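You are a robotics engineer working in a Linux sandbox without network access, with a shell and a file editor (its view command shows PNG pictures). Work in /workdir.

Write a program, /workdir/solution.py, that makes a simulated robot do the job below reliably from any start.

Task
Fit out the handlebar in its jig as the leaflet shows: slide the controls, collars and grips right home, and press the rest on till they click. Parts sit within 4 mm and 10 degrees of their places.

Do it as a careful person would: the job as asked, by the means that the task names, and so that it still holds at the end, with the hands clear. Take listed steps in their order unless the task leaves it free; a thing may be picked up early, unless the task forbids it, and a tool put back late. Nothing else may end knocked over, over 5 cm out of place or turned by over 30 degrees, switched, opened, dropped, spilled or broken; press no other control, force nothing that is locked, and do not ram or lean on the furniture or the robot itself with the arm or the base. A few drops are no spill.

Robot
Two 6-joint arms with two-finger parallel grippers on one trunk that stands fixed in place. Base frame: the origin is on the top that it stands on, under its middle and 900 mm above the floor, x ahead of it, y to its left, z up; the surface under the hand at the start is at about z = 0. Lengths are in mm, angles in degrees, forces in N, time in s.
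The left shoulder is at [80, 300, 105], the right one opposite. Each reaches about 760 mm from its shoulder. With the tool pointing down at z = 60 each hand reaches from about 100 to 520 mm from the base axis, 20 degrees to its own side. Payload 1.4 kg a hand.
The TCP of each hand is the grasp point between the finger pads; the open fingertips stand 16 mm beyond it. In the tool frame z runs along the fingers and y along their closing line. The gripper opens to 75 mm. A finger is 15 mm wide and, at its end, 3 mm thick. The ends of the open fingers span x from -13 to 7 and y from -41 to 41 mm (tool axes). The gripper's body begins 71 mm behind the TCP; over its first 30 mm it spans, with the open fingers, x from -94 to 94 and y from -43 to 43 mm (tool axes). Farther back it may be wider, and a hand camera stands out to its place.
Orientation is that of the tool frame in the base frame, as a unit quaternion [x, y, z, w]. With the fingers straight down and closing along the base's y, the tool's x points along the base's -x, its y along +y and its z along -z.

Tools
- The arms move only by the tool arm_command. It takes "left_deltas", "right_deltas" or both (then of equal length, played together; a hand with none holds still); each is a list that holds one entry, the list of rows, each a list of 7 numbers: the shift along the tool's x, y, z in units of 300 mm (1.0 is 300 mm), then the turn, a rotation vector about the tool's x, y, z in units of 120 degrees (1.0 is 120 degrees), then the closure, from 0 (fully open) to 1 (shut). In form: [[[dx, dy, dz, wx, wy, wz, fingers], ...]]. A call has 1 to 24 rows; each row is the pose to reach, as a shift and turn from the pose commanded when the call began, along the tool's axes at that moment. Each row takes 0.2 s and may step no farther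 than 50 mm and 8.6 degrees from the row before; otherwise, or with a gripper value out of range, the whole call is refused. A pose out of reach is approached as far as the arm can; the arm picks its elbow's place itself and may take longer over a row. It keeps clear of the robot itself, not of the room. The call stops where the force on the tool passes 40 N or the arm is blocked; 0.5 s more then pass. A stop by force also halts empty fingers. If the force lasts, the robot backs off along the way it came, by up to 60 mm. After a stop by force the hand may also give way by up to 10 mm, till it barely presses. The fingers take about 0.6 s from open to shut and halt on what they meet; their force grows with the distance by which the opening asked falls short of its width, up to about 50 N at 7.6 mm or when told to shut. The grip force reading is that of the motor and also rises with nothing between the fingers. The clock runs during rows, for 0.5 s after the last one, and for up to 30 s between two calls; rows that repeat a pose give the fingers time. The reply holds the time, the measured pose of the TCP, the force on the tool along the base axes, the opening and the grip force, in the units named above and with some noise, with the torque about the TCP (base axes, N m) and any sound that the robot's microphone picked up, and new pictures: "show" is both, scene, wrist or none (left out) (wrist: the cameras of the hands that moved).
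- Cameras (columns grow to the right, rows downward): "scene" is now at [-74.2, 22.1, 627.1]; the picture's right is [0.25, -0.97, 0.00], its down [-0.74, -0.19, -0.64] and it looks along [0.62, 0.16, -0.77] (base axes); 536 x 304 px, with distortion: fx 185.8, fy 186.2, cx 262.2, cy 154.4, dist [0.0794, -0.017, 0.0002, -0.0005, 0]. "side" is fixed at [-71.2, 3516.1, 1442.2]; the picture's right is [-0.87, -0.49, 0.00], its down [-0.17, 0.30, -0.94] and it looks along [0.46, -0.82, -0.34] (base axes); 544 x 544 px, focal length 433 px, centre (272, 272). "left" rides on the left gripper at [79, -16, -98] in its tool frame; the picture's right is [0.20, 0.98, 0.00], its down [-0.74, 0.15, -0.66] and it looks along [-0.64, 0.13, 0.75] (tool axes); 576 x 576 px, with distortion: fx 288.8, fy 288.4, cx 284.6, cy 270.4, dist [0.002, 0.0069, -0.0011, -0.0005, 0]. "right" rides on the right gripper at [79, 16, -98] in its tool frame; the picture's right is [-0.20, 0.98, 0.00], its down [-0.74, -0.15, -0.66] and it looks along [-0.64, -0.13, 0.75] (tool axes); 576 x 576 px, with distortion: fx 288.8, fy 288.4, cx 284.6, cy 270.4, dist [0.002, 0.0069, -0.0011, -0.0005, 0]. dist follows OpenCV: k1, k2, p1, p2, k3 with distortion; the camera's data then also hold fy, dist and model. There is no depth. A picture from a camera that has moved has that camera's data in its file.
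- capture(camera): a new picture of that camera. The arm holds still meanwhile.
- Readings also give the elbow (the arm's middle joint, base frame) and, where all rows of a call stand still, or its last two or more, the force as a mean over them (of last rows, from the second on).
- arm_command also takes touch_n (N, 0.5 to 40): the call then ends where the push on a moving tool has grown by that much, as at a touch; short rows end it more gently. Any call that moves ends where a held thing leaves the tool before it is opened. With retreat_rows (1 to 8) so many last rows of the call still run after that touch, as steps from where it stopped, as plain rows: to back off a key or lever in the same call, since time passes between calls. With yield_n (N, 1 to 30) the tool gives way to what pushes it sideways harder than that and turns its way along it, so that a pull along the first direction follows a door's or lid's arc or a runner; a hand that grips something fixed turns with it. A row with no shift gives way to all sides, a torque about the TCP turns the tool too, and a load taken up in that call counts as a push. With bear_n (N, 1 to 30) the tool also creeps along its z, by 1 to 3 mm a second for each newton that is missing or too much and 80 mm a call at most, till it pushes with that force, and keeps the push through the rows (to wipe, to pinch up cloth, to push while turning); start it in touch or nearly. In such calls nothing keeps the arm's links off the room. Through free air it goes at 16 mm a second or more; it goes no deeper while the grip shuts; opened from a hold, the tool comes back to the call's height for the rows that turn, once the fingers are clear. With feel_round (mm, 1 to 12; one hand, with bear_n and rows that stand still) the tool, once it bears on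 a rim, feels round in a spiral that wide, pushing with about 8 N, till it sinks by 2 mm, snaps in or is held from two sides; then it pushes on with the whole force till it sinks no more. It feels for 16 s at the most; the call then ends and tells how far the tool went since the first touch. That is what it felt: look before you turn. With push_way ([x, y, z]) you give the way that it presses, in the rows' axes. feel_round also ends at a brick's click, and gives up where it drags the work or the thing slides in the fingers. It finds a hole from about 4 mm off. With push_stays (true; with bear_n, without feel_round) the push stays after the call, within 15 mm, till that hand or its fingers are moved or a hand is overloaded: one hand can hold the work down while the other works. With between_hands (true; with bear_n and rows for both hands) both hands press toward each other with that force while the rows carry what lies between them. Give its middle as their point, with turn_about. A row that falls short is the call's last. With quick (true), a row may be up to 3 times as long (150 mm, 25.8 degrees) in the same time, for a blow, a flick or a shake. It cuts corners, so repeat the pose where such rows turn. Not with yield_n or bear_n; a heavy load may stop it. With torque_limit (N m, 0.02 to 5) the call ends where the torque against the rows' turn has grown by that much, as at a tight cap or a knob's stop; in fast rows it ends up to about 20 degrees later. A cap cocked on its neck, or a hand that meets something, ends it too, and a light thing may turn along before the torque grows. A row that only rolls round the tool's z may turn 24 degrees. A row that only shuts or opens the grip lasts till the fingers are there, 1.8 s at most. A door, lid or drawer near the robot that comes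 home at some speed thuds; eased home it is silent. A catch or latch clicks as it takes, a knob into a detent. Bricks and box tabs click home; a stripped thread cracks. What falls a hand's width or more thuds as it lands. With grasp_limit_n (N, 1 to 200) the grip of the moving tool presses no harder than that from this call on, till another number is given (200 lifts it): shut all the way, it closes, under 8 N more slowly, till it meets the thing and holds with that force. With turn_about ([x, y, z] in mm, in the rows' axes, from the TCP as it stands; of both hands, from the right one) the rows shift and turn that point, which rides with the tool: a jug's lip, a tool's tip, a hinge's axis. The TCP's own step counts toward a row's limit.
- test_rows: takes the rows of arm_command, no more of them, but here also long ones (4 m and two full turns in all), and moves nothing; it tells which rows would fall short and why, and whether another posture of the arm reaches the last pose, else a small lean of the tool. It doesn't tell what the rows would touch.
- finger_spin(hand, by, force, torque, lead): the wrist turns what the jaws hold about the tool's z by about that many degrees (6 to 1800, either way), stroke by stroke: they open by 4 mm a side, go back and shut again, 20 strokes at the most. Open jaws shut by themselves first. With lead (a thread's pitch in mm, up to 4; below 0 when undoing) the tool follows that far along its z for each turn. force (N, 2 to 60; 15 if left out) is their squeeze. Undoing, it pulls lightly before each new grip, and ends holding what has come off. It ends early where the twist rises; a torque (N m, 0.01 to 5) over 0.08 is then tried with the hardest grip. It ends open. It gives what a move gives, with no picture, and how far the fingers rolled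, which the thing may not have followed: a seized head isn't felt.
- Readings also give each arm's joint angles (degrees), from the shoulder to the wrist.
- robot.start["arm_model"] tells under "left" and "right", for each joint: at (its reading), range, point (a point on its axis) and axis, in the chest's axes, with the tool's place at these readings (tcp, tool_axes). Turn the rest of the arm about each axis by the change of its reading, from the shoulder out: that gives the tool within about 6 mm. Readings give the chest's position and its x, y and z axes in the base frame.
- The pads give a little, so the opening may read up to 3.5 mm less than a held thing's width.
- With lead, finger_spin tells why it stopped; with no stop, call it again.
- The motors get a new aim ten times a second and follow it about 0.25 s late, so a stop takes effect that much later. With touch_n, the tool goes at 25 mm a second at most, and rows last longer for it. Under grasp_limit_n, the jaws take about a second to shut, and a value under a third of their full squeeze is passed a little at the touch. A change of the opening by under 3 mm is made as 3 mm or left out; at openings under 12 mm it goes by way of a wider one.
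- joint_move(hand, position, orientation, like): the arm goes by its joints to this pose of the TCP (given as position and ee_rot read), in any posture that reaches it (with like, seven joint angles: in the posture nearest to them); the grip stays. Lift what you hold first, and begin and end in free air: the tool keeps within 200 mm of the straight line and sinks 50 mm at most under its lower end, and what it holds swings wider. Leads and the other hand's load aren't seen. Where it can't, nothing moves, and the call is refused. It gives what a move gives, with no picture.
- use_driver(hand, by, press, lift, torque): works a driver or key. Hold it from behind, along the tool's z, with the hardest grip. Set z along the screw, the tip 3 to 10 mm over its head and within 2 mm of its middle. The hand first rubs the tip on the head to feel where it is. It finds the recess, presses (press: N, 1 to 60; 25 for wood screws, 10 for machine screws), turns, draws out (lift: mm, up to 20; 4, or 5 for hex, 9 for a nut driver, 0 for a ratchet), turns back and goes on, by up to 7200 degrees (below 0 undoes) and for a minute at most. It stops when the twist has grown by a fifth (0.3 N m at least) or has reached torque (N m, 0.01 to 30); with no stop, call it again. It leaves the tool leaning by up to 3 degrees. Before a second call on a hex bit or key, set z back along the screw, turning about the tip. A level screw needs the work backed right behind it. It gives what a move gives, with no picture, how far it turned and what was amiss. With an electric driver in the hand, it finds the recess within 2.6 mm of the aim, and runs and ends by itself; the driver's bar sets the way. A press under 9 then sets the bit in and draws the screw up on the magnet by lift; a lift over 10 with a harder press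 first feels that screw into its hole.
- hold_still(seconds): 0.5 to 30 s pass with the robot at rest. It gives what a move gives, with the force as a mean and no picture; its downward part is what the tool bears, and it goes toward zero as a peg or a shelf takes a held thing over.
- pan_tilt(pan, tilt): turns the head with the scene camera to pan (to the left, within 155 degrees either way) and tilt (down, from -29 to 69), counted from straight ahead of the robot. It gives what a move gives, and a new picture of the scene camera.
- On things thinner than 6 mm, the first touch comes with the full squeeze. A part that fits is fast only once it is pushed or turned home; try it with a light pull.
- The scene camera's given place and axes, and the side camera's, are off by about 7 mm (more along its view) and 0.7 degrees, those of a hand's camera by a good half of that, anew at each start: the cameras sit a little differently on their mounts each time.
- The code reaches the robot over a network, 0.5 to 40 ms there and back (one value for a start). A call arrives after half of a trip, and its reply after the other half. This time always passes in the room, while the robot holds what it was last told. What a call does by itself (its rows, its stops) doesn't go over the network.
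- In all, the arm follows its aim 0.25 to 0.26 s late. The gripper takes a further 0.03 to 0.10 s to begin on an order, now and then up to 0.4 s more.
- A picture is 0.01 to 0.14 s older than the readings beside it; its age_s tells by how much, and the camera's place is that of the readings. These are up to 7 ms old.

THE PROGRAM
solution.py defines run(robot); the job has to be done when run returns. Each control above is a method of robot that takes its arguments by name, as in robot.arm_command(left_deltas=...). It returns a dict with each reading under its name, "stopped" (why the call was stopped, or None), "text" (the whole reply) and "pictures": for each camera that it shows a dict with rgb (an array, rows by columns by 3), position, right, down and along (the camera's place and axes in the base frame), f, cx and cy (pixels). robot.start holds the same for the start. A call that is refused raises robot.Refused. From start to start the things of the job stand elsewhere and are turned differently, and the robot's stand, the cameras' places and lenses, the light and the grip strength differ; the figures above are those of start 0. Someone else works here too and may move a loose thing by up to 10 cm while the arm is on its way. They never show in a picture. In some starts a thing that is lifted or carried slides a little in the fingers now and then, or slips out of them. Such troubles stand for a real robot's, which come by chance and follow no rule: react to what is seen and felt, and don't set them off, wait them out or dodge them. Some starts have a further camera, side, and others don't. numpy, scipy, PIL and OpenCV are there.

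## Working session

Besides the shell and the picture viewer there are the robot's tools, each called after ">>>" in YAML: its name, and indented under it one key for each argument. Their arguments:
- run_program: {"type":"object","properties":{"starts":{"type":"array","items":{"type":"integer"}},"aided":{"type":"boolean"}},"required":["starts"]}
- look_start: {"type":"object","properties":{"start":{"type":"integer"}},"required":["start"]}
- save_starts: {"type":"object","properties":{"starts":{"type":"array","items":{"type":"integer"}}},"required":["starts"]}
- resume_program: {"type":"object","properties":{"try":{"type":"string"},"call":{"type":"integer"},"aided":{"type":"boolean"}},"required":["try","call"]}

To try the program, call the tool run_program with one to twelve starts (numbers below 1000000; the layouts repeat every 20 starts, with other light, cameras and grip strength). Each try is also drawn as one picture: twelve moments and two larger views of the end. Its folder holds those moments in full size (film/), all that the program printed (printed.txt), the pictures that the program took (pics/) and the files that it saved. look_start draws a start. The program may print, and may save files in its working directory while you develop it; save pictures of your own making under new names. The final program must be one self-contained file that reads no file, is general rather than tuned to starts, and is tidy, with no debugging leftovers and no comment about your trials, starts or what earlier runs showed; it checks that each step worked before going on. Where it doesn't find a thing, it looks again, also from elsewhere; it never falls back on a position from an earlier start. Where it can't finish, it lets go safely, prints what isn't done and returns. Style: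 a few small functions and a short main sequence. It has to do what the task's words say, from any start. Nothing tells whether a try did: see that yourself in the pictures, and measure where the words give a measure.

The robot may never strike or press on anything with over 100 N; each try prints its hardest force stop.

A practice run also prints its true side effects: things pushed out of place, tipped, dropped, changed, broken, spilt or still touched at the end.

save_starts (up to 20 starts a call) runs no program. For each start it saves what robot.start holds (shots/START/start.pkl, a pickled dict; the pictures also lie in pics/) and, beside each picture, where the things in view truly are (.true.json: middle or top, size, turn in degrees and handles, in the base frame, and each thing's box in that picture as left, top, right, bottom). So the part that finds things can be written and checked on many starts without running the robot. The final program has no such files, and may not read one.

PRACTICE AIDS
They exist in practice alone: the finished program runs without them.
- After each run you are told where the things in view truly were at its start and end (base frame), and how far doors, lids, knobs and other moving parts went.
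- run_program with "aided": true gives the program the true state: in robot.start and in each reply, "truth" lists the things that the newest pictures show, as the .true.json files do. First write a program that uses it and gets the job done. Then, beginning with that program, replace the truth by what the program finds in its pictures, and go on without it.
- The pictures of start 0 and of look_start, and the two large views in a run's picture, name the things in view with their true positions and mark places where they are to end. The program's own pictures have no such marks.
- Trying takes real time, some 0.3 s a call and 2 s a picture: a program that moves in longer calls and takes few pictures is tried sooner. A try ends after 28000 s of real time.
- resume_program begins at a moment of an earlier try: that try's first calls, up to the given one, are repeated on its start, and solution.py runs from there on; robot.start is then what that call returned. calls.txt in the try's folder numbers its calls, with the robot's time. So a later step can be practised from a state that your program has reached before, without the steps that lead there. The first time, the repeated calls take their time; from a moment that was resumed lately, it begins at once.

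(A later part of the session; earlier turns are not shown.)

```bash
cd /workdir; cat src/a_geometry.py src/b_things.py
```

```text
"""Fits out the handlebar in the leaflet's order.

The world frame is the jig's: origin in the middle of the bar, y along it to the left, z up. Poses are
4 x 4 matrices, lengths are in mm. Things are found by colour in the hand cameras' pictures and then
measured by fitting their outlines; the jig serves as the target that corrects the arms' readings.
"""
import cv2
import numpy as np
from scipy.spatial import cKDTree
from scipy.spatial.transform import Rotation

inv, norm = np.linalg.inv, np.linalg.norm
UP = np.array([0.0, 0.0, 1.0])
RANDOM = np.random.default_rng(0)


# ---------------------------------------------------------------- poses

def pose(p=(0, 0, 0), R=np.eye(3)):
    T = np.eye(4)
    T[:3, :3], T[:3, 3] = R, p
    return T


def twist(v):
    """The pose of a shift and a rotation vector."""
    return pose(v[:3], cv2.Rodrigues(np.array(v[3:], float))[0])


def between(A, B):
    """Shift and rotation vector that lead from pose A to pose B, in A's axes."""
    T = inv(A) @ B
    return np.r_[T[:3, 3], Rotation.from_matrix(T[:3, :3]).as_rotvec()]


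def turn(axis, degrees):
    return twist(np.r_[0, 0, 0, np.eye(3)["xyz".index(axis)] * np.radians(degrees)])


def heading(T):
    return np.degrees(np.arctan2(T[1, 0], T[0, 0]))


def shifted(T, by):
    return pose(by) @ T


def carry(T, points):
    return np.asarray(points) @ T[:3, :3].T + T[:3, 3]


def unit(v):
    return v / (norm(v, axis=-1, keepdims=True) + 1e-12)


def doubt(mm, degrees):
    """Covariance of a pose from the spreads of its shift and its turn."""
    return np.diag(np.r_[np.ones(3) * mm, np.ones(3) * np.radians(degrees)] ** 2)


def pointing(yaw, lean, roll=0):
    """Fingers down with the camera toward the robot, then leant to the camera's side and turned."""
    return turn("z", yaw) @ turn("x", roll) @ turn("y", 180 - lean)


# ---------------------------------------------------------------- shapes

def loft(outlines, at=(0, 0, 0), axis="z"):
    """A solid through stacked outlines: its quads, its edges and the two quads that meet at each edge."""
    P = np.roll(np.array(outlines, float), "zxy".index(axis), axis=2) + at
    Q = np.roll(P, -1, axis=1)
    quads = np.stack([P[:-1], Q[:-1], Q[1:], P[1:]], 2)
    n = np.arange(quads[..., 0, 0].size).reshape(quads.shape[:2])
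    edges = np.r_[np.stack([P[1:-1], Q[1:-1]], 2), np.stack([P[:-1], P[1:]], 2)]
    sides = np.r_[np.stack([n[:-1], n[1:]], 2), np.stack([np.roll(n, 1, 1), n], 2)]
    return quads.reshape(-1, 4, 3), edges.reshape(-1, 2, 3), sides.reshape(-1, 2)


def lathe(profile, at=(0, 0, 0), axis="z", start=0.0, n=28):
    """A round solid from (radius, height) pairs; a start angle leaves a flat on it."""
    a = np.linspace(start, 2 * np.pi - start, n, endpoint=start > 0)
    return loft([np.c_[r * np.cos(a), r * np.sin(a), np.full(n, h)] for r, h in profile], at, axis)


def oblong(profile, at=(0, 0, 0)):
    """A solid from (half length, half width, height) triples."""
    return loft([[(a, b, h), (-a, b, h), (-a, -b, h), (a, -b, h)] for a, b, h in profile], at)


def box(x0, x1, half, z0, z1, y=0):
    a = (x1 - x0) / 2
    return oblong([(0, 0, z0), (a, half, z0), (a, half, z1), (0, 0, z1)], (x0 + a, y, 0))


def rounded_box(x0, x1, half, z0, z1, r):
    bend = np.radians([0, 30, 60, 90])
    a = np.concatenate([bend + k * np.pi / 2 for k in range(4)])
    corners = np.repeat([(1, 1), (-1, 1), (-1, -1), (1, -1)], 4, axis=0) * ((x1 - x0) / 2 - r, half - r)
    levels = [(0, 0, z0)] + [(1, r * np.sin(b), z0 + r - r * np.cos(b)) for b in bend]
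    levels += [(1, r * np.cos(b), z1 - r + r * np.sin(b)) for b in bend] + [(0, 0, z1)]
    return loft([np.c_[k * corners + s * np.c_[np.cos(a), np.sin(a)], np.full(16, h)] for k, s, h in levels],
                ((x0 + x1) / 2, 0, 0))


def tube(outer, inner, half, flat=np.inf):
    """A tube along y, whose bore may have a flat at its top."""
    a = np.arange(28) * np.pi / 14
    skin, bore = (np.c_[np.minimum(r * np.cos(a), top), r * np.sin(a)] for r, top in ((outer, np.inf), (inner, flat)))
    stations = (bore, -half), (skin, -half), (skin, half), (bore, half), (bore, -half), (skin, -half)
    return loft([np.c_[outline, np.full(28, y)] for outline, y in stations], axis="y")


def dome(r, z0, z1, top):
    return [(0, z0), (r, z0)] + [(r * np.cos(a), z1 + (top - z1) * np.sin(a)) for a in np.linspace(0, np.pi / 2, 7)]


def rod(path, r):
    """A round rod along level points (x, y, z) that run in y."""
    a = np.arange(12) * np.pi / 6
    stations = [(path[0], 0)] + [(p, r) for p in path] + [(path[-1], 0)]
    return loft([np.c_[z + s * np.cos(a), x + s * np.sin(a), np.full(12, y)] for (x, y, z), s in stations], axis="y")


def dotted(quads):
    """Points about 3 mm apart all over the quads."""
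    def dots(a, b, c, d):
        s, t = (np.linspace(0, 1, 2 + int(max(norm(u), norm(v)) / 3)) for u, v in ((b - a, c - d), (d - a, c - b)))
        s, t = s[:, None, None], t[:, None]
        return ((a + s * (b - a)) * (1 - t) + (d + s * (c - d)) * t).reshape(-1, 3)
    points = np.concatenate([dots(*quad) for quad in quads])
    return points[np.unique(np.round(points / 2.5), axis=0, return_index=True)[1]]


class Shape:
    """Solids that form one rigid thing."""

    def __init__(self, *solids):
        starts = np.cumsum([0] + [len(solid[0]) for solid in solids])
        self.quads = np.concatenate([solid[0] for solid in solids])
        self.edges = np.concatenate([solid[1] for solid in solids])
        self.sides = np.concatenate([solid[2] + start for solid, start in zip(solids, starts)])
        self.normals = unit(np.cross(self.quads[:, 2] - self.quads[:, 0], self.quads[:, 3] - self.quads[:, 1]))
        self.real = (norm(self.normals[self.sides], axis=2) > 0.5).all(1)
        self.real &= norm(self.edges[:, 0] - self.edges[:, 1], axis=1) > 1e-6
        self.sharp = self.normals[self.sides].prod(1).sum(1) < 0.8
        self.skin, self.skins = dotted(self.quads), [dotted(solid[0]) for solid in solids]

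    def facing(self, eye):
        return ((eye - self.quads[:, 0]) * self.normals).sum(1) > 1e-6

    def outline(self, eye, step):
        """Points on the rims and sharp edges that face the eye, step radians apart, with their directions."""
        front = self.facing(eye)[self.sides]
        shown = self.real & ((front[:, 0] != front[:, 1]) | (self.sharp & front.all(1)))
        a, b = self.edges[shown, 0], self.edges[shown, 1]
        length = np.cumsum(np.r_[0, norm(unit(a - eye) - unit(b - eye), axis=1)])
        t = np.interp(np.arange(step / 2, length[-1], step), length, np.arange(len(length)))
        a, b, t = a[t.astype(int)], b[t.astype(int)], t[:, None] % 1
        near = t * norm(a - eye, axis=1, keepdims=True) / norm(b - eye, axis=1, keepdims=True)
        return a + near / (1 - t + near) * (b - a), unit(b - a)


def hidden(points, blockers):
    """Which points lie behind one of the blockers (shape, pose), all in the camera's axes."""
    out, rays = np.zeros(len(points), bool), unit(points)
    for shape, T in blockers:
        front = shape.facing(inv(T)[:3, 3])
        quads, normals = carry(T, shape.quads[front]), shape.normals[front] @ T[:3, :3].T
        middle = unit(quads.sum((0, 1)))
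        cone = (unit(quads) @ middle).min(initial=1)
        near = np.flatnonzero(~out & ((rays @ middle >= cone) | (cone < 0.1)))
        behind = points[near] @ normals.T < (normals * quads[:, 0]).sum(1) - 0.15
        for k in range(4):
            behind &= points[near] @ np.cross(quads[:, k], quads[:, (k + 1) % 4]).T <= 0
        out[near] = behind.any(1)
    return out


# ---------------------------------------------------------------- the hand, the jig and the parts

def finger(side):
    sections = [(-69, 0, 0, 3, 0), (-69, -94, 6.3, 3, 27), (-58, -90, 6.3, 3, 26), (-45, -60.3, 6.3, 3.1, 19),
                (-10.3, -28.6, 6.3, 0.8, 6.7), (16, -5.4, 6.7, -0.1, 2.6), (16, 0, 0, 1, 0)]
    return Shape(loft([[(x1, side * (gap + thick), z), (x0, side * (gap + thick), z), (x0, side * gap, z),
                        (x1, side * gap, z)][::side] for z, x0, x1, gap, thick in sections]))


FINGERS = {side: finger(side) for side in (1, -1)}
PALM = Shape(box(-94, 8, 50, -101, -62), lathe([(0, -210), (38, -210), (38, -101), (0, -101)], (-44, 0, 0)))
CAMERA = Shape(box(-13, 13, 13, -24, 2))
FINGERTIP = pose((0.6, 0, 16))


def fingers(opening):
    return [(shape, pose((0, side * opening / 2, 0))) for side, shape in FINGERS.items()]


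def hand(opening):
    return fingers(opening) + [(PALM, np.eye(4))]


MAT = -82.0          # height of the mat under the bar
TABLE = -94.0        # height of the table that the mat's board and the robot stand on
AHEAD = 178.0        # foot of the leaflet, which leans back by 1 in 5
BAR_END = 210.0
RIM = 5.2            # height of the rims round the sockets

JIG = Shape(
    rounded_box(-51.5, 42, 34, -19.3, 12, 2),
    rounded_box(42, 82, 54, -9.5, -4.5, 1.5),
    lathe([(0, -208), (11, -208), (11, 208), (0, 208)], axis="y", start=np.arccos(8.5 / 11)),
    lathe([(0, -BAR_END), (8.1, -BAR_END), (9.3, -208)], axis="y"),
    lathe([(9.3, 208), (8.1, BAR_END), (0, BAR_END)], axis="y"),
    lathe([(0, -56), (15, -56), (15, -34)], axis="y"),
    lathe([(15, 34), (15, 56), (0, 56)], axis="y"),
    oblong([(28.1, 23.1, 12), (28.1, 23.1, 16.3), (25.9, 20.9, 16.3), (25.9, 20.9, 12)], (6, 0, 0)),
    oblong([(10.2, 10.2, -4.5), (10.2, 10.2, 0.3), (7.8, 7.8, 0.3), (7.8, 7.8, -4.5)], (67, 0, 0)),
    lathe([(9.7, 12), (9.7, 16.3), (7.8, 16.3), (7.8, 12)], (-40, 0, 0)),
    *[lathe([(9.7, -4.5), (9.7, -0.6), (7.7, -0.6), (7.7, -4.5)], (66.8, y, 0)) for y in (42, -42)],
    *[box(-0.3, 12.3, 1.1, 11, 12.2, y) for y in (-6, -2, 2, 6)])

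BAR_DOTS = np.array([(0, side * y, 8.5) for side in (1, -1) for y in range(65, 205, 27)])
JIG_COLOURS = [(BAR_DOTS, (1.05, 1.05, 1.1)),
               (np.r_[BAR_DOTS[::2] + (24, 0, 0), BAR_DOTS[1::2] - (24, 0, 8)], (0.53, 0.67, 0.75)),
               (np.array([(x, y, 12) for x in (-45, -20, 5, 30) for y in (-28, 28)]), (0.56, 0.59, 0.64))]


def rubber(width):
    """A grip that the fingers have squashed to this width."""
    quads, edges, sides = tube(16.3, 12.6, 50)
    scale = (np.clip(width / 32.4, 0.7, 1), 1, 1)
    return Shape((quads * scale, edges * scale, sides))


RING, FOOT = tube(15.7, 12.1, 8.8, flat=9.7), box(-7.6, 7.6, 7.6, -25.6, -14.5)
SWITCH = Shape(RING, FOOT, box(-24.1, -12.9, 8.4, -3.1, 13.6), box(-24, -13.9, 5.7, 13.6, 18.5))
BELL = Shape(lathe(dome(18.6, 18.8, 23.7, 34.5)), RING, FOOT, box(-26.8, -10, 3.9, 11.8, 14.6))
THROTTLE = Shape(RING, FOOT, box(-35.3, -14.5, 8.6, -8.3, -3.8))
BRAKE = Shape(rod([(37.3, 4.6, 1.6), (45.2, 31.4, 1.6), (40.1, 71.2, 1.6), (42.1, 104, 1.6)], 4.6),
              RING, box(14.5, 41.9, 7.5, -5.1, 4.6), FOOT)
COLLAR = Shape(tube(15.7, 11.9, 4.8))
GRIP = rubber(32.4)
CAP = Shape(lathe([(0, 0), (12.7, 0), (12.7, -7), (15.7, -7), (15.7, 5.7), (13.8, 7), (0, 7)], axis="y"))
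DISPLAY = Shape(box(-19.9, -13.7, 15.3, 13, 13.8), box(-24.7, 24.7, 19.9, 0, 13.7), box(-21.7, 21.7, 16.8, 13, 13.75))
COVER = Shape(oblong([(29, 24.2, 16.1), (29, 24.2, 0), (31.9, 26.9, 0), (31.9, 26.9, 16.5), (23, 18.1, 16.5),
                      (23, 18.1, 16.1), (29, 24.2, 16.1), (29, 24.2, 0)]))
KEY = Shape(lathe([(0, 0), (6.9, 0), (6.9, 13.4), (5.5, 14.8), (0, 14.8)]))
LAMP = Shape(lathe([(0, -16), (11.2, -16), (15.8, -12), (15.8, 14.9), (13.2, 16), (0, 16)], axis="x"),
             box(-6.8, 6.8, 6.8, -23, -14))
SIGNAL = Shape(lathe(dome(9.7, 5.9, 16.7, 23.1)), lathe([(0, 0), (6.3, 0), (6.3, 5.9)]))


class Part:
    """A part with the colours of its first solids, its place, its height over the mat, and the holds that it allows."""

    def __init__(self, name, shape, colours, home, height, holds):
        self.name, self.shape, self.colours, self.home, self.holds = name, shape, colours, home, holds
        self.lying = pose((0, 0, MAT + height))
        self.on_bar = norm(home[[0, 2], 3]) < 1
        self.way = np.array([0, -np.sign(home[1, 3]), 0]) if self.on_bar else -UP
        self.entry = BAR_END - abs(home[1, 3]) - shape.skin[:, 1].min() if self.on_bar else RIM
        along = self.way @ home[:3, :3]
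        self.nose = along * (shape.skin @ along).max()
        self.soft, self.round, self.clicks = shape is GRIP, shape in (KEY, SIGNAL), shape is CAP or not self.on_bar
        self.pose, self.fitted = None, False

    def unsure(self, mm, degrees):
        """Covariance of its pose on the mat; the brake lever's weight tips it in its cradle."""
        return doubt((mm, mm, 1), (0.7, 5 if self.shape is BRAKE else 0.7, degrees))

    def levelled(self):
        return pose((*self.pose[:2, 3], 0)) @ turn("z", 0 if self.round else heading(self.pose)) @ self.lying

    def before_home(self, distance):
        return shifted(self.home, -self.way * distance)

    def shortfall(self):
        """How far it still has to go along its way."""
        return (self.home[:3, 3] - self.pose[:3, 3]) @ self.way

    def engaged(self):
        """Whether it is on the bar or in its socket."""
        return self.shortfall() < self.entry - 2.6 and norm(np.cross(self.pose[:3, 3] - self.home[:3, 3], self.way)) < 5


def holds(tip, width, yaws, leans, roll=0):
    """Poses of the tool in a part's frame, with the widths held, best first."""
    return [(pose(tip) @ pointing(yaw, lean, roll) @ inv(FINGERTIP), width) for lean in leans for yaw in yaws]


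def leaflet():
    """The parts in the leaflet's order."""
    def pair(name, shape, colours, y, hold):
        return [Part(f"{side} {name}", shape, colours, turn("z", yaw) @ pose((0, y, 0)), 16, hold)
                for side, yaw in (("right", 180), ("left", 0))]
    leans, round_about, iron, steel = (10, 20, 0, 30), range(0, 360, 30), (0.38, 0.4, 0.43), (0.64, 0.66, 0.7)
    return [
        Part("light switch", SWITCH, [(0.17, 0.36, 0.58)], pose((0, -65, 0)), 26,
             holds((-4.2, 0, -6), 39.8, [90], [20, 25, 30], 2)),
        Part("bell", BELL, [(0.72, 0.61, 0.3)], pose((0, 65, 0)), 26, holds((0, 0, 19), 37.2, [-90], [15])),
        Part("throttle", THROTTLE, [(0.68, 0.14, 0.09)], pose((0, -83, 0)), 26,
             holds((-10, 0, -12), 51.4, [90], [38])),
        Part("brake lever", BRAKE, [(0.8, 0.82, 0.85), iron, steel], pose((0, 83, 0)), 26,
             holds((13.1, -1, -4), 58.2, [-90], [38, 34])),
        *pair("collar", COLLAR, [(0.14, 0.48, 0.29)], 97, holds((0, 2, -3.5), 31.4, [-90], [30, 20, 10])),
        *pair("grip", GRIP, [(0.62, 0.39, 0.21)], 152, holds((0, 0, -7), 32.6, [-90], [20])),
        *pair("end cap", CAP, [(0.54, 0.13, 0.08)], BAR_END, holds((0, 1, -3.5), 31.4, [-90], [30, 20, 10])),
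        Part("display", DISPLAY, [(0.48, 0.91, 0.63)], pose((6, 0, 12)), 0,
             holds((0, 0, 7.5), 49.6, [-90, 90], leans) + holds((0, 0, 7.5), 39.8, [0, 180], leans)),
        Part("cover", COVER, [(0.99, 0.62, 0.43)], pose((6, 0, 12)), 0,
             holds((0, 0, 7), 53.8, [0, 180], leans) + holds((0, 0, 7), 63.8, [-90, 90], leans)),
        Part("key", KEY, [(0.31, 0.62, 0.45)], pose((-40, 0, 12)), 0, holds((0, 0, 8.5), 13.8, round_about, leans)),
        Part("lamp", LAMP, [(0.16, 0.17, 0.18)], pose((67, 0, 18.5)), 23,
             holds((0, 0, -5), 32, [-90, 90], leans) + holds((0, 0, -6), 31.6, [0, 180], leans)),
        *[Part(f"{side} signal", SIGNAL, [(0.92, 0.74, 0.37)], pose((66.8, y, -4.5)), 0,
               holds((0, 0, 9.5), 19.4, round_about, leans)) for side, y in (("right", -42), ("left", 42))]]
```

```bash
cd /workdir; cat src/c_picture.py src/d_arm.py
```

```text
# ---------------------------------------------------------------- pictures

class Picture:
    """An undistorted picture of a hand camera. Poses and points are in the camera's axes."""

    def __init__(self, shot):
        self.f = np.array([shot["f"], shot.get("fy", shot["f"])])
        self.centre = np.array([shot["cx"], shot["cy"]]) - 0.5
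        self.size = shot["rgb"].shape[1::-1]
        K = np.array([[self.f[0], 0, self.centre[0]], [0, self.f[1], self.centre[1]], [0, 0, 1]])
        maps = cv2.initUndistortRectifyMap(K, np.array(shot.get("dist", np.zeros(5))), None, K, self.size, cv2.CV_32FC1)
        self.rgb = cv2.remap(shot["rgb"], *maps, cv2.INTER_CUBIC, borderMode=cv2.BORDER_REPLICATE)
        tone = cv2.GaussianBlur(np.sqrt(self.rgb.astype(np.float32) + 10), (0, 0), 0.7)
        self.gx, self.gy = cv2.Scharr(tone, -1, 1, 0) / 32, cv2.Scharr(tone, -1, 0, 1) / 32
        xx, yy, xy = (self.gx ** 2).sum(2), (self.gy ** 2).sum(2), (self.gx * self.gy).sum(2)
        grain = np.dstack([xx - yy, 2 * xy]) / (xx + yy + 0.1)[..., None]
        self.grain = {blur: cv2.GaussianBlur(grain, (0, 0), blur) for blur in (4, 2, 1)}

    def project(self, points):
        return points[..., :2] / np.maximum(points[..., 2:], 1e-3) * self.f + self.centre

    def likeness(self, colour, width):
        """How like the colour each pixel is, in patches up to this width. The brightest grey is taken for white."""
        rgb, colour = cv2.GaussianBlur(self.rgb.astype(np.float32), (0, 0), 1) + 8, np.float32(colour)
        rgb /= rgb[rgb.min(2) >= np.percentile(rgb.min(2), 85)].mean(0)
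        value = rgb.max(2)
        tint = ((rgb / value[..., None] - colour / colour.max()) ** 2).sum(2)
        like = np.exp(-tint / 0.07 - np.log(value / colour.max()) ** 2 / 0.3)
        return cv2.morphologyEx(like, cv2.MORPH_TOPHAT, np.ones((width, width)))

    def uncovered(self, blockers):
        """1 for each pixel that shows none of the blockers, else 0."""
        mask = np.ones(self.size[::-1], np.float32)
        for shape, T in blockers:
            quads = carry(T, shape.quads[shape.facing(inv(T)[:3, 3])])
            for quad in np.int32(self.project(quads[(quads[..., 2] > 5).all(1)]).round()):
                cv2.fillConvexPoly(mask, quad, 0)
        return mask

    def visible(self, group, T, others):
        """Outline points of a group of (shape, pose) at T that are in plain view, with the edges' normals."""
        placed, found = [(shape, T @ at) for shape, at in group], []
        for shape, at in placed:
            points, ways = shape.outline(inv(at)[:3, 3], 3.5 / self.f[0])
            found.append(np.c_[carry(at, points), ways @ at[:3, :3].T])
        found = np.concatenate(found)
        pixels = self.project(found[:, :3])
        found = found[(found[:, 2] > 30) & ((pixels > 5) & (pixels < np.subtract(self.size, 6))).all(1)]
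        points, ways = np.hsplit(found[~hidden(found[:, :3], placed + others)], 2)
        along = unit(ways[:, :2] * points[:, 2:] - points[:, :2] * ways[:, 2:])
        return carry(inv(T), points), np.c_[-along[:, 1], along[:, 0]]

    def search(self, points, normals, T, spread):
        """The pose within the spread round T at which most points fall on edges of their own direction."""
        keep = slice(None, None, 1 + len(points) // 200)
        points, (a, b) = points[keep], normals[keep].T
        root, best = np.linalg.cholesky(spread), np.zeros((1, 6))
        moves = np.concatenate([np.tile(np.eye(3)[:, None], (1, len(points), 1)), np.cross(np.eye(3)[:, None], points)])
        moves = (root.T @ (moves @ T[:3, :3].T).reshape(6, -1)).astype(np.float32)
        for blur, jitter in ((4, 1.1), (2, 0.4), (2, 0.2), (1, 0.1)):
            tries = np.r_[best, best[RANDOM.integers(len(best), size=1200)] + RANDOM.normal(0, jitter, (1200, 6))]
            pixels = self.project(carry(T, points) + (tries @ moves).reshape(len(tries), -1, 3))
            grain = cv2.remap(self.grain[blur], pixels.astype(np.float32), None, cv2.INTER_LINEAR)
            score = (grain[..., 0] * (a * a - b * b) + grain[..., 1] * 2 * a * b).mean(1) - 0.003 * (tries ** 2).sum(1)
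            best = tries[np.argsort(-score)[:40]]
        return T @ twist(root @ best[0])

    def nearest_edges(self, pixels, normals, reach):
        """How far along each normal the likeliest edge lies, and its strength."""
        steps = np.arange(-np.ceil(reach) - 1, np.ceil(reach) + 1.5)
        places = (pixels[:, None] + steps[:, None] * normals[:, None]).astype(np.float32)
        gx, gy = (cv2.remap(g, places, None, cv2.INTER_LINEAR) for g in (self.gx, self.gy))
        a, b = normals.T[..., None, None]
        strength = np.maximum(norm(gx * a + gy * b, axis=2) - norm(gx * b - gy * a, axis=2), 0)
        before, here, after = strength[:, :-2], strength[:, 1:-1], strength[:, 2:]
        offset = steps[1:-1] + np.clip((before - after) / np.minimum(2 * (before - 2 * here + after), -1e-9), -1, 1)
        merit = ((here >= before) & (here > after)) * np.sqrt(here) * np.exp(-(offset / reach) ** 2)
        best = np.arange(len(pixels)), merit.argmax(1)
        return offset[best], here[best] * (merit[best] > 0)

    def fit(self, group, guess, spread, others):
        """Pose of a rigid group, its covariance, and the share of its outline that the picture bears out."""
        T, prior = guess, inv(spread)
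        for stage, reach in enumerate((None, 4, 3, 2, 2, 1.5, 1.5)):
            if stage in (0, 1, 4):
                points, normals = self.visible(group, T, others)
                if len(points) < 12:
                    return guess, spread, 0.0
            if reach is None:
                T = self.search(points, normals, T, spread)
                continue
            pixels = self.project(carry(T, points))
            offset, strength = self.nearest_edges(pixels, normals, reach)
            for _ in range(3):
                seen = carry(T, points)
                miss = offset + ((pixels - self.project(seen)) * normals).sum(1)
                slope = normals * self.f / seen[:, 2:]
                slope = np.c_[slope, -(slope * seen[:, :2]).sum(1) / seen[:, 2]] @ T[:3, :3]
                J = np.c_[slope, np.cross(points, slope)]
                weight = np.minimum(strength / 0.3, 1) / (1 + (3 * miss / reach) ** 2) / 2
                information = prior + J.T @ (J * weight[:, None])
                T = T @ twist(np.linalg.solve(information, J.T @ (weight * miss) + prior @ between(T, guess)))
        return T, inv(information), np.mean((abs(miss) < 1) & (strength > 0.1))


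# ---------------------------------------------------------------- arms

JOINTS = [0, 1, 3, 4, 5, 6]
STIFFNESS = np.repeat([80e3, 10e3], 3)                   # of the joints, in N mm a radian
PLAY = np.radians([0.3, 0.3, 0.3, 0.5, 0.5, 0.7])        # what a joint's reading is off by from move to move
OPEN = 75.0


class Setback(Exception):
    """A step did not work."""


def friction(q):
    """How far friction keeps each joint behind its aim; the shoulder's grows with its load."""
    return np.radians([0.3, 0.72 + 0.72 * np.sin(q[1]), 0.85, 0.7, 0.75, 0.65])


class Arm:
    """An arm whose flaws (place of its foot, joint offsets, play) are learnt from its pictures of the jig."""

    def __init__(self, robot, side):
        self.robot, self.side, self.outward = robot, side, 1 if side == "left" else -1
        model = robot.start["arm_model"][side]
        self.rest, self.limits = np.radians(model["at"])[JOINTS], np.radians(model["range"])[JOINTS]
        pivots = np.array(model["point"])[JOINTS]
        self.axes, self.pivots = unit(np.array(model["axis"])[JOINTS]), pivots - pivots[0]
        self.tcp = pose(model["tcp"] - pivots[0], Rotation.from_matrix(np.transpose(model["tool_axes"])).as_matrix())
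        self.foot = pose(pivots[0] + robot.start["chest position"])
        self.base, self.located = pose((-280, 0, TABLE)), False
        self.flaws = np.zeros(18)
        self.spread = np.diag(np.r_[30, 30, 12, np.radians([0.7, 0.7, 5] + [2] * 6), PLAY] ** 2)
        self.q, self.aim, self.lag, self.sag = self.rest, self.rest, np.zeros(6), np.zeros(6)
        self.asked, self.held, self.hold, self.width = OPEN, None, np.eye(4), 0
        self.note(robot.start)
        self.mount = self.find_mount(robot.start["pictures"][side])

    def note(self, reply):
        """Takes over the readings; the play of each joint that has moved is unknown again."""
        q = np.radians(reply[self.side + "_joint angles"])[JOINTS]
        self.read = pose(reply[self.side + "_position"], Rotation.from_quat(reply[self.side + "_ee_rot"]).as_matrix())
        kept = np.r_[np.ones(12), np.exp(-abs(q - self.q) / np.radians(6))]
        self.flaws *= kept
        self.spread = self.spread * np.outer(kept, kept) + np.diag((1.02 - kept ** 2) * np.r_[np.zeros(12), PLAY] ** 2)
        self.spread[:6, :6] += doubt(0.1, 0.01)
        self.q, self.opening, self.force = q, reply[self.side + "_opening"], np.array(reply[self.side + "_force"])

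    def find_mount(self, shot):
        """Where the camera truly sits on the tool, from how it sees the fingers."""
        stated = pose(shot["position"], Rotation.from_matrix(np.c_[shot["right"], shot["down"], shot["along"]]).as_matrix())
        guess = inv(stated) @ self.read
        beyond = [(Shape(box(-110, 20, 90, -101, -50)), guess)]
        return inv(Picture(shot).fit(fingers(self.opening), guess, doubt(4, 0.3), beyond)[0])

    def chain(self, q):
        """The tool's pose from the foot at these joint angles, and its Jacobian in the tool's axes."""
        T, axes, pivots = np.eye(4), [], []
        for axis, pivot, angle in zip(self.axes, self.pivots, q - self.rest):
            axes.append(T[:3, :3] @ axis)
            pivots.append(carry(T, pivot))
            R = cv2.Rodrigues(axis * angle)[0]
            T = T @ pose(pivot - R @ pivot, R)
        T = T @ self.tcp
        return T, np.c_[np.cross(axes, T[:3, 3] - pivots) @ T[:3, :3], axes @ T[:3, :3]].T

    def tool(self, q=None, flaws=None):
        """Where the tool truly is at these readings."""
        q, flaws = self.q if q is None else q, self.flaws if flaws is None else flaws
        return self.base @ self.foot @ twist(flaws[:6]) @ self.chain(q + flaws[6:12] + flaws[12:])[0]

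    def joints(self, goal, near=None):
        """The readings at which the tool is at the goal; at a joint's limit it gives up its turn first."""
        offsets, goal = self.flaws[6:12] + self.flaws[12:], inv(self.base @ self.foot @ twist(self.flaws[:6])) @ goal
        q = np.array([self.axes[0, 2] * np.arctan2(goal[1, 3], goal[0, 3]), 0.4, 1.8, 0.9, 1.57, 0]) if near is None else near
        weight, (low, high) = np.repeat([1, 20], 3), self.limits.T + [[0.02], [-0.02]]
        for _ in range(30):
            T, J = self.chain(q + offsets)
            J, miss = J * weight[:, None], between(T, goal) * weight
            step = np.linalg.solve(J.T @ J + np.eye(6), J.T @ miss)
            J[:, ((q <= low) & (step < 0)) | ((q >= high) & (step > 0))] = 0
            step = np.linalg.solve(J.T @ J + np.eye(6), J.T @ miss)
            q = np.clip(q + step * min(1, 0.4 / (abs(step).max() + 1e-9)), low, high)
            if abs(step).max() < 1e-3:
                break
        return q

    def leeway(self, goal, force=np.zeros(3)):
        """Degrees left to the nearest joint limit with the tool pushing at the goal; below 0 if it is out of reach."""
        q = self.joints(goal)
        miss, aims = between(self.tool(q), goal), np.array([q, q + self.load(q, force)])
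        return np.degrees(np.min([aims - self.limits[:, 0], self.limits[:, 1] - aims]) - norm(miss[3:])) - norm(miss[:3])

    def line(self, first, last):
        """Joint angles from first to last that take the tool along a straight line and turn it evenly."""
        start, goal = self.tool(first), self.tool(last)
        way, path = between(start, goal), []
        for share in np.linspace(0, 1, 2 + int(norm(way[:3]) / 12 + abs(last - first).max() / 0.15)):
            q = first + share * (last - first)
            T = start @ twist(share * way)
            path.append(self.joints(T if norm(way[3:]) < 0.3 else pose(T[:3, 3], self.tool(q)[:3, :3]), q))
        return path

    def load(self, q, force):
        """How far the aims must lie beyond the joints for the held part, or the fingertips, to push with this force."""
        force = force @ self.tool(q)[:3, :3]
        point = (self.hold if self.held else FINGERTIP)[:3, 3]
        return self.chain(q)[1].T @ np.r_[force, np.cross(point, force)] / STIFFNESS

    def course(self, path, pace, force=np.zeros(3), shake=0.0):
        """Aims, one for each row, that lead through the joint angles of the path at pace mm a row.

        Each lies ahead by what friction and the push take. A fading shake at the end frees the joints of friction.
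        """
        q, aims, paces, band = self.q, [self.aim], [], friction(path[-1])
        for goal, speed in zip(path, np.broadcast_to(pace, len(path))):
            load = self.sag + self.load(goal, force)
            for there in np.linspace(q, goal, 2 + int(abs(goal - q).max() / 0.03))[1:]:
                self.lag, q = np.clip(self.lag + 20 * (there - q), -band, band), there
                aims.append(q + load + self.lag)
                paces.append(speed)
        poses = [self.chain(aim)[0] for aim in aims]
        steps = np.array([between(A, B) for A, B in zip(poses, poses[1:])])
        cost = np.maximum(norm(steps[:, :3], axis=1) / paces, norm(steps[:, 3:], axis=1) / 0.12)
        cost = np.cumsum(np.r_[0, cost + 1e-6])
        marks = np.linspace(0, cost[-1], 2 + int(cost[-1]))[1:]
        aims = list(np.transpose([np.interp(marks, cost, column) for column in np.transpose(aims)]))
        if shake:
            swings = np.linspace(shake, 0.85, 6) * np.tile([1, -1], 3)
            aims += [q + load + swing * band * [1, 1, -1, 1, 1, 1] for swing in swings.repeat(2)] + [q + load]
            self.lag = np.zeros(6)
        return np.clip(aims, *self.limits.T)

    def rows(self, aims):
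        start, scale = self.chain(self.aim)[0], np.repeat([300, np.radians(120)], 3)
        return [[*map(float, between(start, self.chain(aim)[0]) / scale), 1 - self.asked / OPEN] for aim in aims]

    def follow(self, path, pace, shake=0.0):
        """Moves through free air, and learns from where the joints come to rest how far they hang."""
        play({self: self.course(path, pace, shake=shake)}, wait=3)
        miss, band = self.aim - self.q - self.lag - self.sag, friction(self.q)
        if abs(miss).max() > np.radians(3):
            play({self: self.course([self.q], 10)})
            raise Setback("the hand met something on its way")
        chance = np.clip(miss / 2, -0.003, 0.003)
        self.sag, self.lag = np.clip(self.sag + miss - chance, -0.025, 0.025), np.clip(self.lag + chance, -band, band)

    def way_to(self, goal):
        return self.line(self.q, self.joints(goal, self.q))

    def move(self, goal, pace=8, shake=0.0):
        self.follow(self.way_to(goal), pace, shake)

    def grip(self, opening, **options):
        self.asked = float(np.clip(opening, 0, OPEN))
        play({self: [self.aim]}, wait=2, **options)

    def learn(self, picture, group, others, moved):
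        """Fits the group, which stands in the world but may have moved a little, and corrects the flaws by it."""
        def view(flaws):
            return inv(self.tool(flaws=flaws) @ self.mount)
        guess = view(self.flaws)
        J = np.transpose([between(guess, view(self.flaws + 1e-4 * e)) / 1e-4 for e in np.eye(18)])
        before = self.spread + moved * np.pad(doubt(5, 0.8), (0, 12))
        spread = J @ before @ J.T
        T, left, quality = picture.fit(group, guess, spread, others)
        if quality > 0.5:
            gain = before @ J.T @ inv(spread)
            for _ in range(3):
                self.flaws = self.flaws + gain @ between(view(self.flaws), T)
            self.spread = before - gain @ (spread - left) @ gain.T
        return quality


def play(courses, wait=0, **options):
    """Takes one arm or both through their aims and then waits so many rows. Returns the last reply, with all sounds."""
    count, heard = max(map(len, courses.values())) + wait, ""
    for first in range(0, count, 24):
        aims = {arm: [course[min(i, len(course) - 1)] for i in range(first, min(first + 24, count))]
                for arm, course in courses.items()}
        rows = {arm.side + "_deltas": [arm.rows(aims[arm])] for arm in courses}
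        reply = next(iter(courses)).robot.arm_command(**rows, **options)
        heard += str(reply.get("heard"))
        for arm in courses:
            arm.note(reply)
            arm.aim, arm.lag = (arm.q, np.zeros(6)) if reply["stopped"] else (aims[arm][-1], arm.lag)
        if reply["stopped"]:
            raise Setback("the hand was stopped")
    return dict(reply, heard=heard)
```

```bash
cd /workdir; cat src/e_looking.py src/f_job.py
```

```text
# ---------------------------------------------------------------- looking

FIELD = np.dstack(np.mgrid[-110:170:4, -440:440:4])      # where things are looked for


def scenery(parts, but=None):
    return [(JIG, np.eye(4))] + [(part.shape, part.pose) for part in parts if part.pose is not None and part is not but]


class View(Picture):
    """A new picture of an arm's camera, with the camera's pose in the world."""

    def __init__(self, arm):
        super().__init__(play({arm: [arm.aim]}, wait=1, show="wrist")["pictures"][arm.side])
        self.camera = arm.tool() @ arm.mount
        self.hand = [(shape, inv(arm.mount) @ T) for shape, T in hand(arm.opening)]

    def blockers(self, things):
        return self.hand + [(shape, inv(self.camera) @ T) for shape, T in things]

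    def shown(self, shape, T, things):
        """How much of the outline of a shape at T is in plain view."""
        return len(self.visible([(shape, np.eye(4))], inv(self.camera) @ T, self.blockers(things))[0])

    def measure(self, shape, guess, spread, things):
        """The pose of a shape near the guess, and how well the picture bears it out."""
        T, _, quality = self.fit([(shape, np.eye(4))], inv(self.camera) @ guess, spread, self.blockers(things))
        return self.camera @ T, quality


def coverage(views, maps, points, yaws):
    """For each yaw and each place of the field, the mean of the views' maps (value, weight) at the points."""
    votes = np.zeros((len(yaws), *FIELD.shape[:2], 2), np.float32)
    for point in points:
        level, plane = np.dstack([FIELD, np.full(FIELD.shape[:2], point[2])]), 0
        for view, values in zip(views, maps):
            seen = carry(inv(view.camera), level).astype(np.float32)
            weight = (seen[..., 2:] > 30) / (1 + (seen[..., 2:] / 300) ** 4) / len(points)
            plane = plane + weight * cv2.remap(values, view.project(seen).astype(np.float32), None, cv2.INTER_LINEAR)
        for layer, yaw in zip(votes, yaws):
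            layer += np.roll(plane, -np.int32(np.round(carry(turn("z", yaw), point)[:2] / 4)), (0, 1))
    return votes[..., 0] / (votes[..., 1] + 0.3)


def spot(views, colours, width, lying, yaws, things, count):
    """Scores and poses at which a thing's coloured points fall best on their colours; the first yaw is the likeliest."""
    masks = [view.uncovered(view.blockers(things)) for view in views]
    apart = abs((yaws[:, None] - yaws + 180) % 360 - 180)
    score, found = (1 - apart[0] / 600)[:, None, None], []
    for points, colour in colours:
        maps = [np.dstack([view.likeness(colour, width) * mask, mask]) for view, mask in zip(views, masks)]
        score = score * coverage(views, maps, carry(lying, points), yaws) ** (1 / len(colours))
    for _ in range(count):
        k, i, j = np.unravel_index(score.argmax(), score.shape)
        found.append((score[k, i, j], pose((*FIELD[i, j], 0)) @ turn("z", yaws[k]) @ lying))
        score[apart[k] <= 30, max(i - 4, 0):i + 5, max(j - 4, 0):j + 5] = 0
    return found


def find_jig(arm, view):
    """Moves the world's origin to the jig, if the picture shows it."""
    yaws = np.array(sorted(range(-40, 41, 4), key=abs))
    fits = [view.measure(JIG, T, doubt(10, 3), []) for _, T in spot([view], JIG_COLOURS, 301, np.eye(4), yaws, [], 4)]
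    T, quality = max(fits, key=lambda fit: fit[1])
    if quality > 0.55 and view.shown(JIG, T, []) > 300:
        origin = pose((*T[:2, 3], 0)) @ turn("z", heading(T))
        arm.base, arm.located = inv(origin) @ arm.base, True


def find(part, views, parts, turned):
    """Looks for the part on the mat, by its colours and then by its outline. Returns whether it is there."""
    things, best, part.pose = scenery(parts, part), 0, None
    yaws = heading(part.home) + turned + np.array(sorted(range(-90, 91, 15), key=abs))
    colours = [(skin[RANDOM.choice(len(skin), 24)], colour) for skin, colour in zip(part.shape.skins, part.colours)]
    width = 2 * max(int(np.ptp(part.shape.skins[0], axis=0).min()), 8) + 5
    for score, guess in spot(views, colours, width, part.lying, yaws, things, 30):
        if score < max(0.12, 1.1 * best):
            break
        nearest = sorted(views, key=lambda view: -view.shown(part.shape, guess, things))[:3]
        fits = [view.measure(part.shape, guess, part.unsure(5, 10), things) for view in nearest]
        weights = np.array([quality ** 4 + 1e-6 for _, quality in fits])
        quality = np.average([quality for _, quality in fits], weights=weights)
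        merit = score * quality ** 2 * (0.3 if part.on_bar and guess[1, 3] * part.way[1] > 60 else 1)
        if quality > 0.5 and merit > best:
            part.pose, best = guess @ twist(np.average([between(guess, T) for T, _ in fits], 0, weights)), merit
    return part.pose is not None


def see_jig(arm, view, parts):
    """Corrects the arm's flaws by the view, if it shows enough of the jig."""
    jig, *others = scenery(parts)
    if view.shown(*jig, others) > 120 and arm.learn(view, [jig], view.blockers(others), 0) < 0.5:
        arm.learn(view, [jig], view.blockers(others), 1)
    view.camera = arm.tool() @ arm.mount


def see_held(arm, view, parts):
    """Corrects the hold on the part in the hand, in which it may have slid."""
    part = arm.held
    if arm.opening < arm.width - 8:
        arm.held = None
        raise Setback(f"the {part.name} slipped out of the fingers")
    shape, guess = rubber(arm.opening) if part.soft else part.shape, arm.tool() @ arm.hold
    near, far = (view.measure(shape, guess, spread, scenery(parts, part)) for spread in (doubt(1.2, 1.5), doubt(5, 8)))
    T, quality = far if far[1] > near[1] + 0.1 else near
    part.pose = T if quality > 0.45 else guess
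    arm.hold = inv(arm.tool()) @ part.pose


def look(arm, parts):
    """Takes a view and learns from it where the hand and the part in it are."""
    view = View(arm)
    if arm.held:
        arm.held.pose = arm.tool() @ arm.hold
    see_jig(arm, view, parts)
    if arm.held:
        see_held(arm, view, parts)
    return view


def see_part(arm, part, guess, spread, parts):
    """Takes a view and measures a part that is not in the hand. Returns whether it is near the guess."""
    T, quality = look(arm, parts).measure(part.shape, guess, spread, scenery(parts, part))
    if quality > 0.45:
        part.pose = T
    return quality > 0.45


# ---------------------------------------------------------------- moving among the things

LOOKOUTS = [(-25, 170, 81, -75, 30), (-30, 100, 111, -10, 22), (-20, 230, 96, 0, 20)]


def station(arm, x, y, z, yaw, lean):
    """A pose of the tool; y and yaw count toward the arm's own side."""
    return pose((x, y * arm.outward, z)) @ pointing(yaw * arm.outward, lean)


def obstacles(parts, but):
    return cKDTree(np.concatenate([carry(T, shape.skin) for shape, T in scenery(parts, but)]))


def clearances(arm, tools, opening, tree):
    """For each tool pose the least gap, up to 20 mm, between the hand with what it holds and anything else."""
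    solids = hand(opening) + [(CAMERA, arm.mount)] + ([(arm.held.shape, arm.hold)] if arm.held else [])
    points = np.concatenate([carry(T, shape.skin[::7 if shape is PALM else 2]) for shape, T in solids])
    points = np.array([carry(T, points) for T in tools])
    height = points[..., 2] - MAT
    gaps = tree.query(points, distance_upper_bound=20)[0], height, AHEAD + height / 5 - points[..., 0]
    return np.min(gaps, axis=(0, 2)).clip(max=20)


def travel(arm, goal, parts):
    """Takes the tool to the goal by the first way that is clear: direct, or up, over and down."""
    def over(q, height, ahead):
        T = arm.tool(q)
        return arm.joints(pose((min(T[0, 3], ahead), T[1, 3], max(T[2, 3], height)), T[:3, :3]), q)
    end, tree, ways = arm.joints(goal), obstacles(parts, arm.held), []
    for height, ahead in [(height, x) for height in (MAT, -20, 20, 50, 80, 110) for x in (AHEAD, 70)]:
        stops = [arm.q, over(arm.q, height, ahead), over(end, height, ahead), end]
        path = np.concatenate([arm.line(first, last) for first, last in zip(stops, stops[1:])])
        tools = np.array([arm.tool(q) for q in path])
        gaps = clearances(arm, tools, max(arm.opening, arm.asked), tree)
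        wanted = np.min([gaps[i] + norm(tools[:, :3, 3] - tools[i, :3, 3], axis=1) / 4 for i in (0, -1)], 0).clip(max=18)
        ways.append((np.maximum(wanted - 1 - gaps, 0).sum(), gaps, path))
        if ways[-1][0] == 0:
            break
    _, gaps, path = min(ways, key=lambda way: way[0])
    if gaps.min() < min(gaps[0], gaps[-1], 8) - 3:
        raise Setback("there is no clear way for the hand")
    arm.follow(path, np.where(gaps < 17, 12, 30))


def park(arm, parts):
    goal = arm.base @ station(arm, 230, 340, 180, -20, 20)
    if norm(between(arm.tool(), goal)[:3]) > 30:
        travel(arm, goal, parts)


# ---------------------------------------------------------------- finding everything

def locate(arm):
    """Looks for the jig from high up, from one place after another. Returns the view that shows it."""
    arm.move(arm.base @ station(arm, 230, 300, 190, 0, 20), pace=25)
    for y in (50, 170, -40, 290):
        arm.move(arm.base @ station(arm, 215, y, 205, -20, 25), pace=30)
        view = View(arm)
        find_jig(arm, view)
        if arm.located:
            see_jig(arm, view, [])
            return view
    raise Setback("the jig is not to be seen")


def tour(arm, parts, aside):
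    views = [] if arm.located else [locate(arm)]
    for x, y, *rest in LOOKOUTS:
        travel(arm, station(arm, x + aside, y + aside, *rest), parts)
        views.append(look(arm, parts))
    park(arm, parts)
    return views


def survey(arms, parts):
    """Finds the parts whose places aren't known, the coloured ones first; for any that is missing it looks again."""
    views = []
    for aside in (0, 35):
        views += [view for arm in arms for view in tour(arm, parts, aside)]
        for part in sorted(parts, key=lambda part: np.ptp(part.colours[0]) < 0.1):
            if part.pose is None and not find(part, views, parts, 0) and aside:
                find(part, views, parts, 180)
        if all(part.pose is not None for part in parts):
            return


# ---------------------------------------------------------------- picking

def plan_hold(arm, part, parts):
    """The hold, its width and the part's final pose that leave the most room at both ends, and a view of the part."""
    def room(T, away, opening, force):
        leeway = min(arm.leeway(T, force), arm.leeway(shifted(T, away))) - 2
        return min(leeway, clearances(arm, [T, shifted(T, away)], opening, tree).min()) if leeway > 0 else 0
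    tree, plans, part.pose = obstacles(parts, part), [], part.levelled()
    for rank, (hold, width) in enumerate(part.holds):
        eye = inv(shifted(part.pose @ hold, UP * 15) @ arm.mount)
        blockers = [(shape, eye @ T) for shape, T in scenery(parts, part)]
        first = min(room(part.pose @ hold, UP * 30, width + 12, np.zeros(3)), 7)
        first *= 1 - hidden(carry(eye @ part.pose, part.shape.skin[::5]), blockers).mean()
        for spin in range(0, 360, 30) if part.round and first > 0 else [0]:
            home = part.home @ turn("z", spin)
            second = min(room(home @ hold, -part.way * (part.entry + 15), width + 6, part.way * 30 * part.clicks), 5)
            if first > 0 and second > 0:
                plans.append((np.log(first * second) - rank / len(part.holds) / 2 - (spin > 0), hold, width, home))
    if not plans:
        raise Setback(f"there is no room to take the {part.name}")
    return max(plans, key=lambda plan: plan[0])[1:]


def pick(arm, part, parts):
    hold, arm.width, part.home = plan_hold(arm, part, parts)
    arm.asked = min(arm.width + 12, OPEN)
    travel(arm, shifted(part.pose @ hold, UP * 30), parts)
    for height, mm, degrees in ((14, 7, 10), (0, 3, 4), (0, 2, 3), (0, 2, 3)):
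        if not see_part(arm, part, part.levelled(), part.unsure(mm, degrees), parts):
            raise Setback(f"the {part.name} is not where it was")
        if norm(between(arm.tool(), part.pose @ hold)[:3]) < 1.5:
            break
        arm.move(shifted(part.pose @ hold, UP * height), pace=6)
    arm.grip(0, grasp_limit_n=7 if part.soft else 200)
    if abs(arm.opening - arm.width + 1.5) > 4:
        raise Setback(f"the fingers missed the {part.name}")
    arm.held, arm.hold = part, inv(arm.tool()) @ part.pose
    arm.hold[1, 3] = inv(hold)[1, 3]
    arm.move(shifted(arm.tool(), UP * 30))
    look(arm, parts)


# ---------------------------------------------------------------- fitting

def align(arm, target, parts):
    """Brings the held part to the target in free air, by eye."""
    part = arm.held
    for attempt in range(4):
        arm.move(target @ inv(arm.hold), pace=6, shake=1.5 * (attempt > 0))
        look(arm, parts)
        miss = carry(part.pose, part.nose) - carry(target, part.nose)
        if norm(np.cross(miss, part.way)) < 0.9 and norm(between(part.pose, target)[3:]) < 0.035:
            return


def pushing(arm, target, force, shake=0.0, pace=6):
    """The course that takes the held part toward the target, pushing with this force."""
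    return {arm: arm.course(arm.way_to(target @ inv(arm.hold)), pace, force, shake)}


def thread(arm, part, parts):
    """Gets the held part over the bar's end."""
    for x, z in ((0, 0), (0, 0), (0, 1.5), (0, -1.5), (1.5, 0), (-1.5, 0)):
        align(arm, shifted(part.before_home(part.entry + 5), (x, 0, z)), parts)
        play(pushing(arm, shifted(part.before_home(max(part.entry - 6, 1)), (x, 0, z)), 2 * part.way, shake=1.6), wait=2)
        look(arm, parts)
        if part.engaged():
            return
    raise Setback(f"the {part.name} does not go on the bar")


def slide(arm, part, parts):
    """Slides the held part along the bar till it is home."""
    force = 2
    while force < 13:
        left = part.shortfall()
        goal = max(left - (14 if left > part.entry - 12 else 60), 0)
        force = force if goal else max(force, 5)
        play(pushing(arm, part.before_home(goal), force * part.way, shake=1.5 * (force > 2), pace=8), wait=2)
        look(arm, parts)
        if not goal and part.shortfall() < 1.8:
            return
        if not goal or part.shortfall() > (left + goal) / 2:
            force += 2.5
    if part.shortfall() > 3.5:
        raise Setback(f"the {part.name} sticks on the bar")


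def press(arms):
    """Presses the parts in these hands home, harder and harder till each has clicked."""
    clicks = 0
    for force in range(6, 61, 6):
        courses = {}
        for arm in arms:
            courses |= pushing(arm, arm.held.home, force * arm.held.way, pace=4)
        clicks += play(courses, wait=1)["heard"].count("snap")
        if clicks >= len(arms):
            return
    raise Setback(f"the {arms[0].held.name} does not click")


def ease(arms):
    """Takes the strain off the arms but for a light push, so that they stay put when the fingers open."""
    courses = {}
    for arm in arms:
        courses |= pushing(arm, arm.held.home, 2 * arm.held.way)
    play(courses, wait=1)
    play({arm: arm.course([arm.q], 6, 2 * arm.held.way, shake=1.2) for arm in arms}, wait=1)


def let_go(arm, parts):
    """Opens the fingers, draws back, and looks whether the part stays in its place."""
    part, arm.held = arm.held, None
    arm.grip(arm.width + 7)
    arm.move(shifted(arm.tool(), UP * 25 - arm.tool()[:3, 2] * 15))
    seen = see_part(arm, part, part.home, doubt(2, 4), parts)
    part.fitted = seen and norm(between(part.home, part.pose)[:3]) < 4
```

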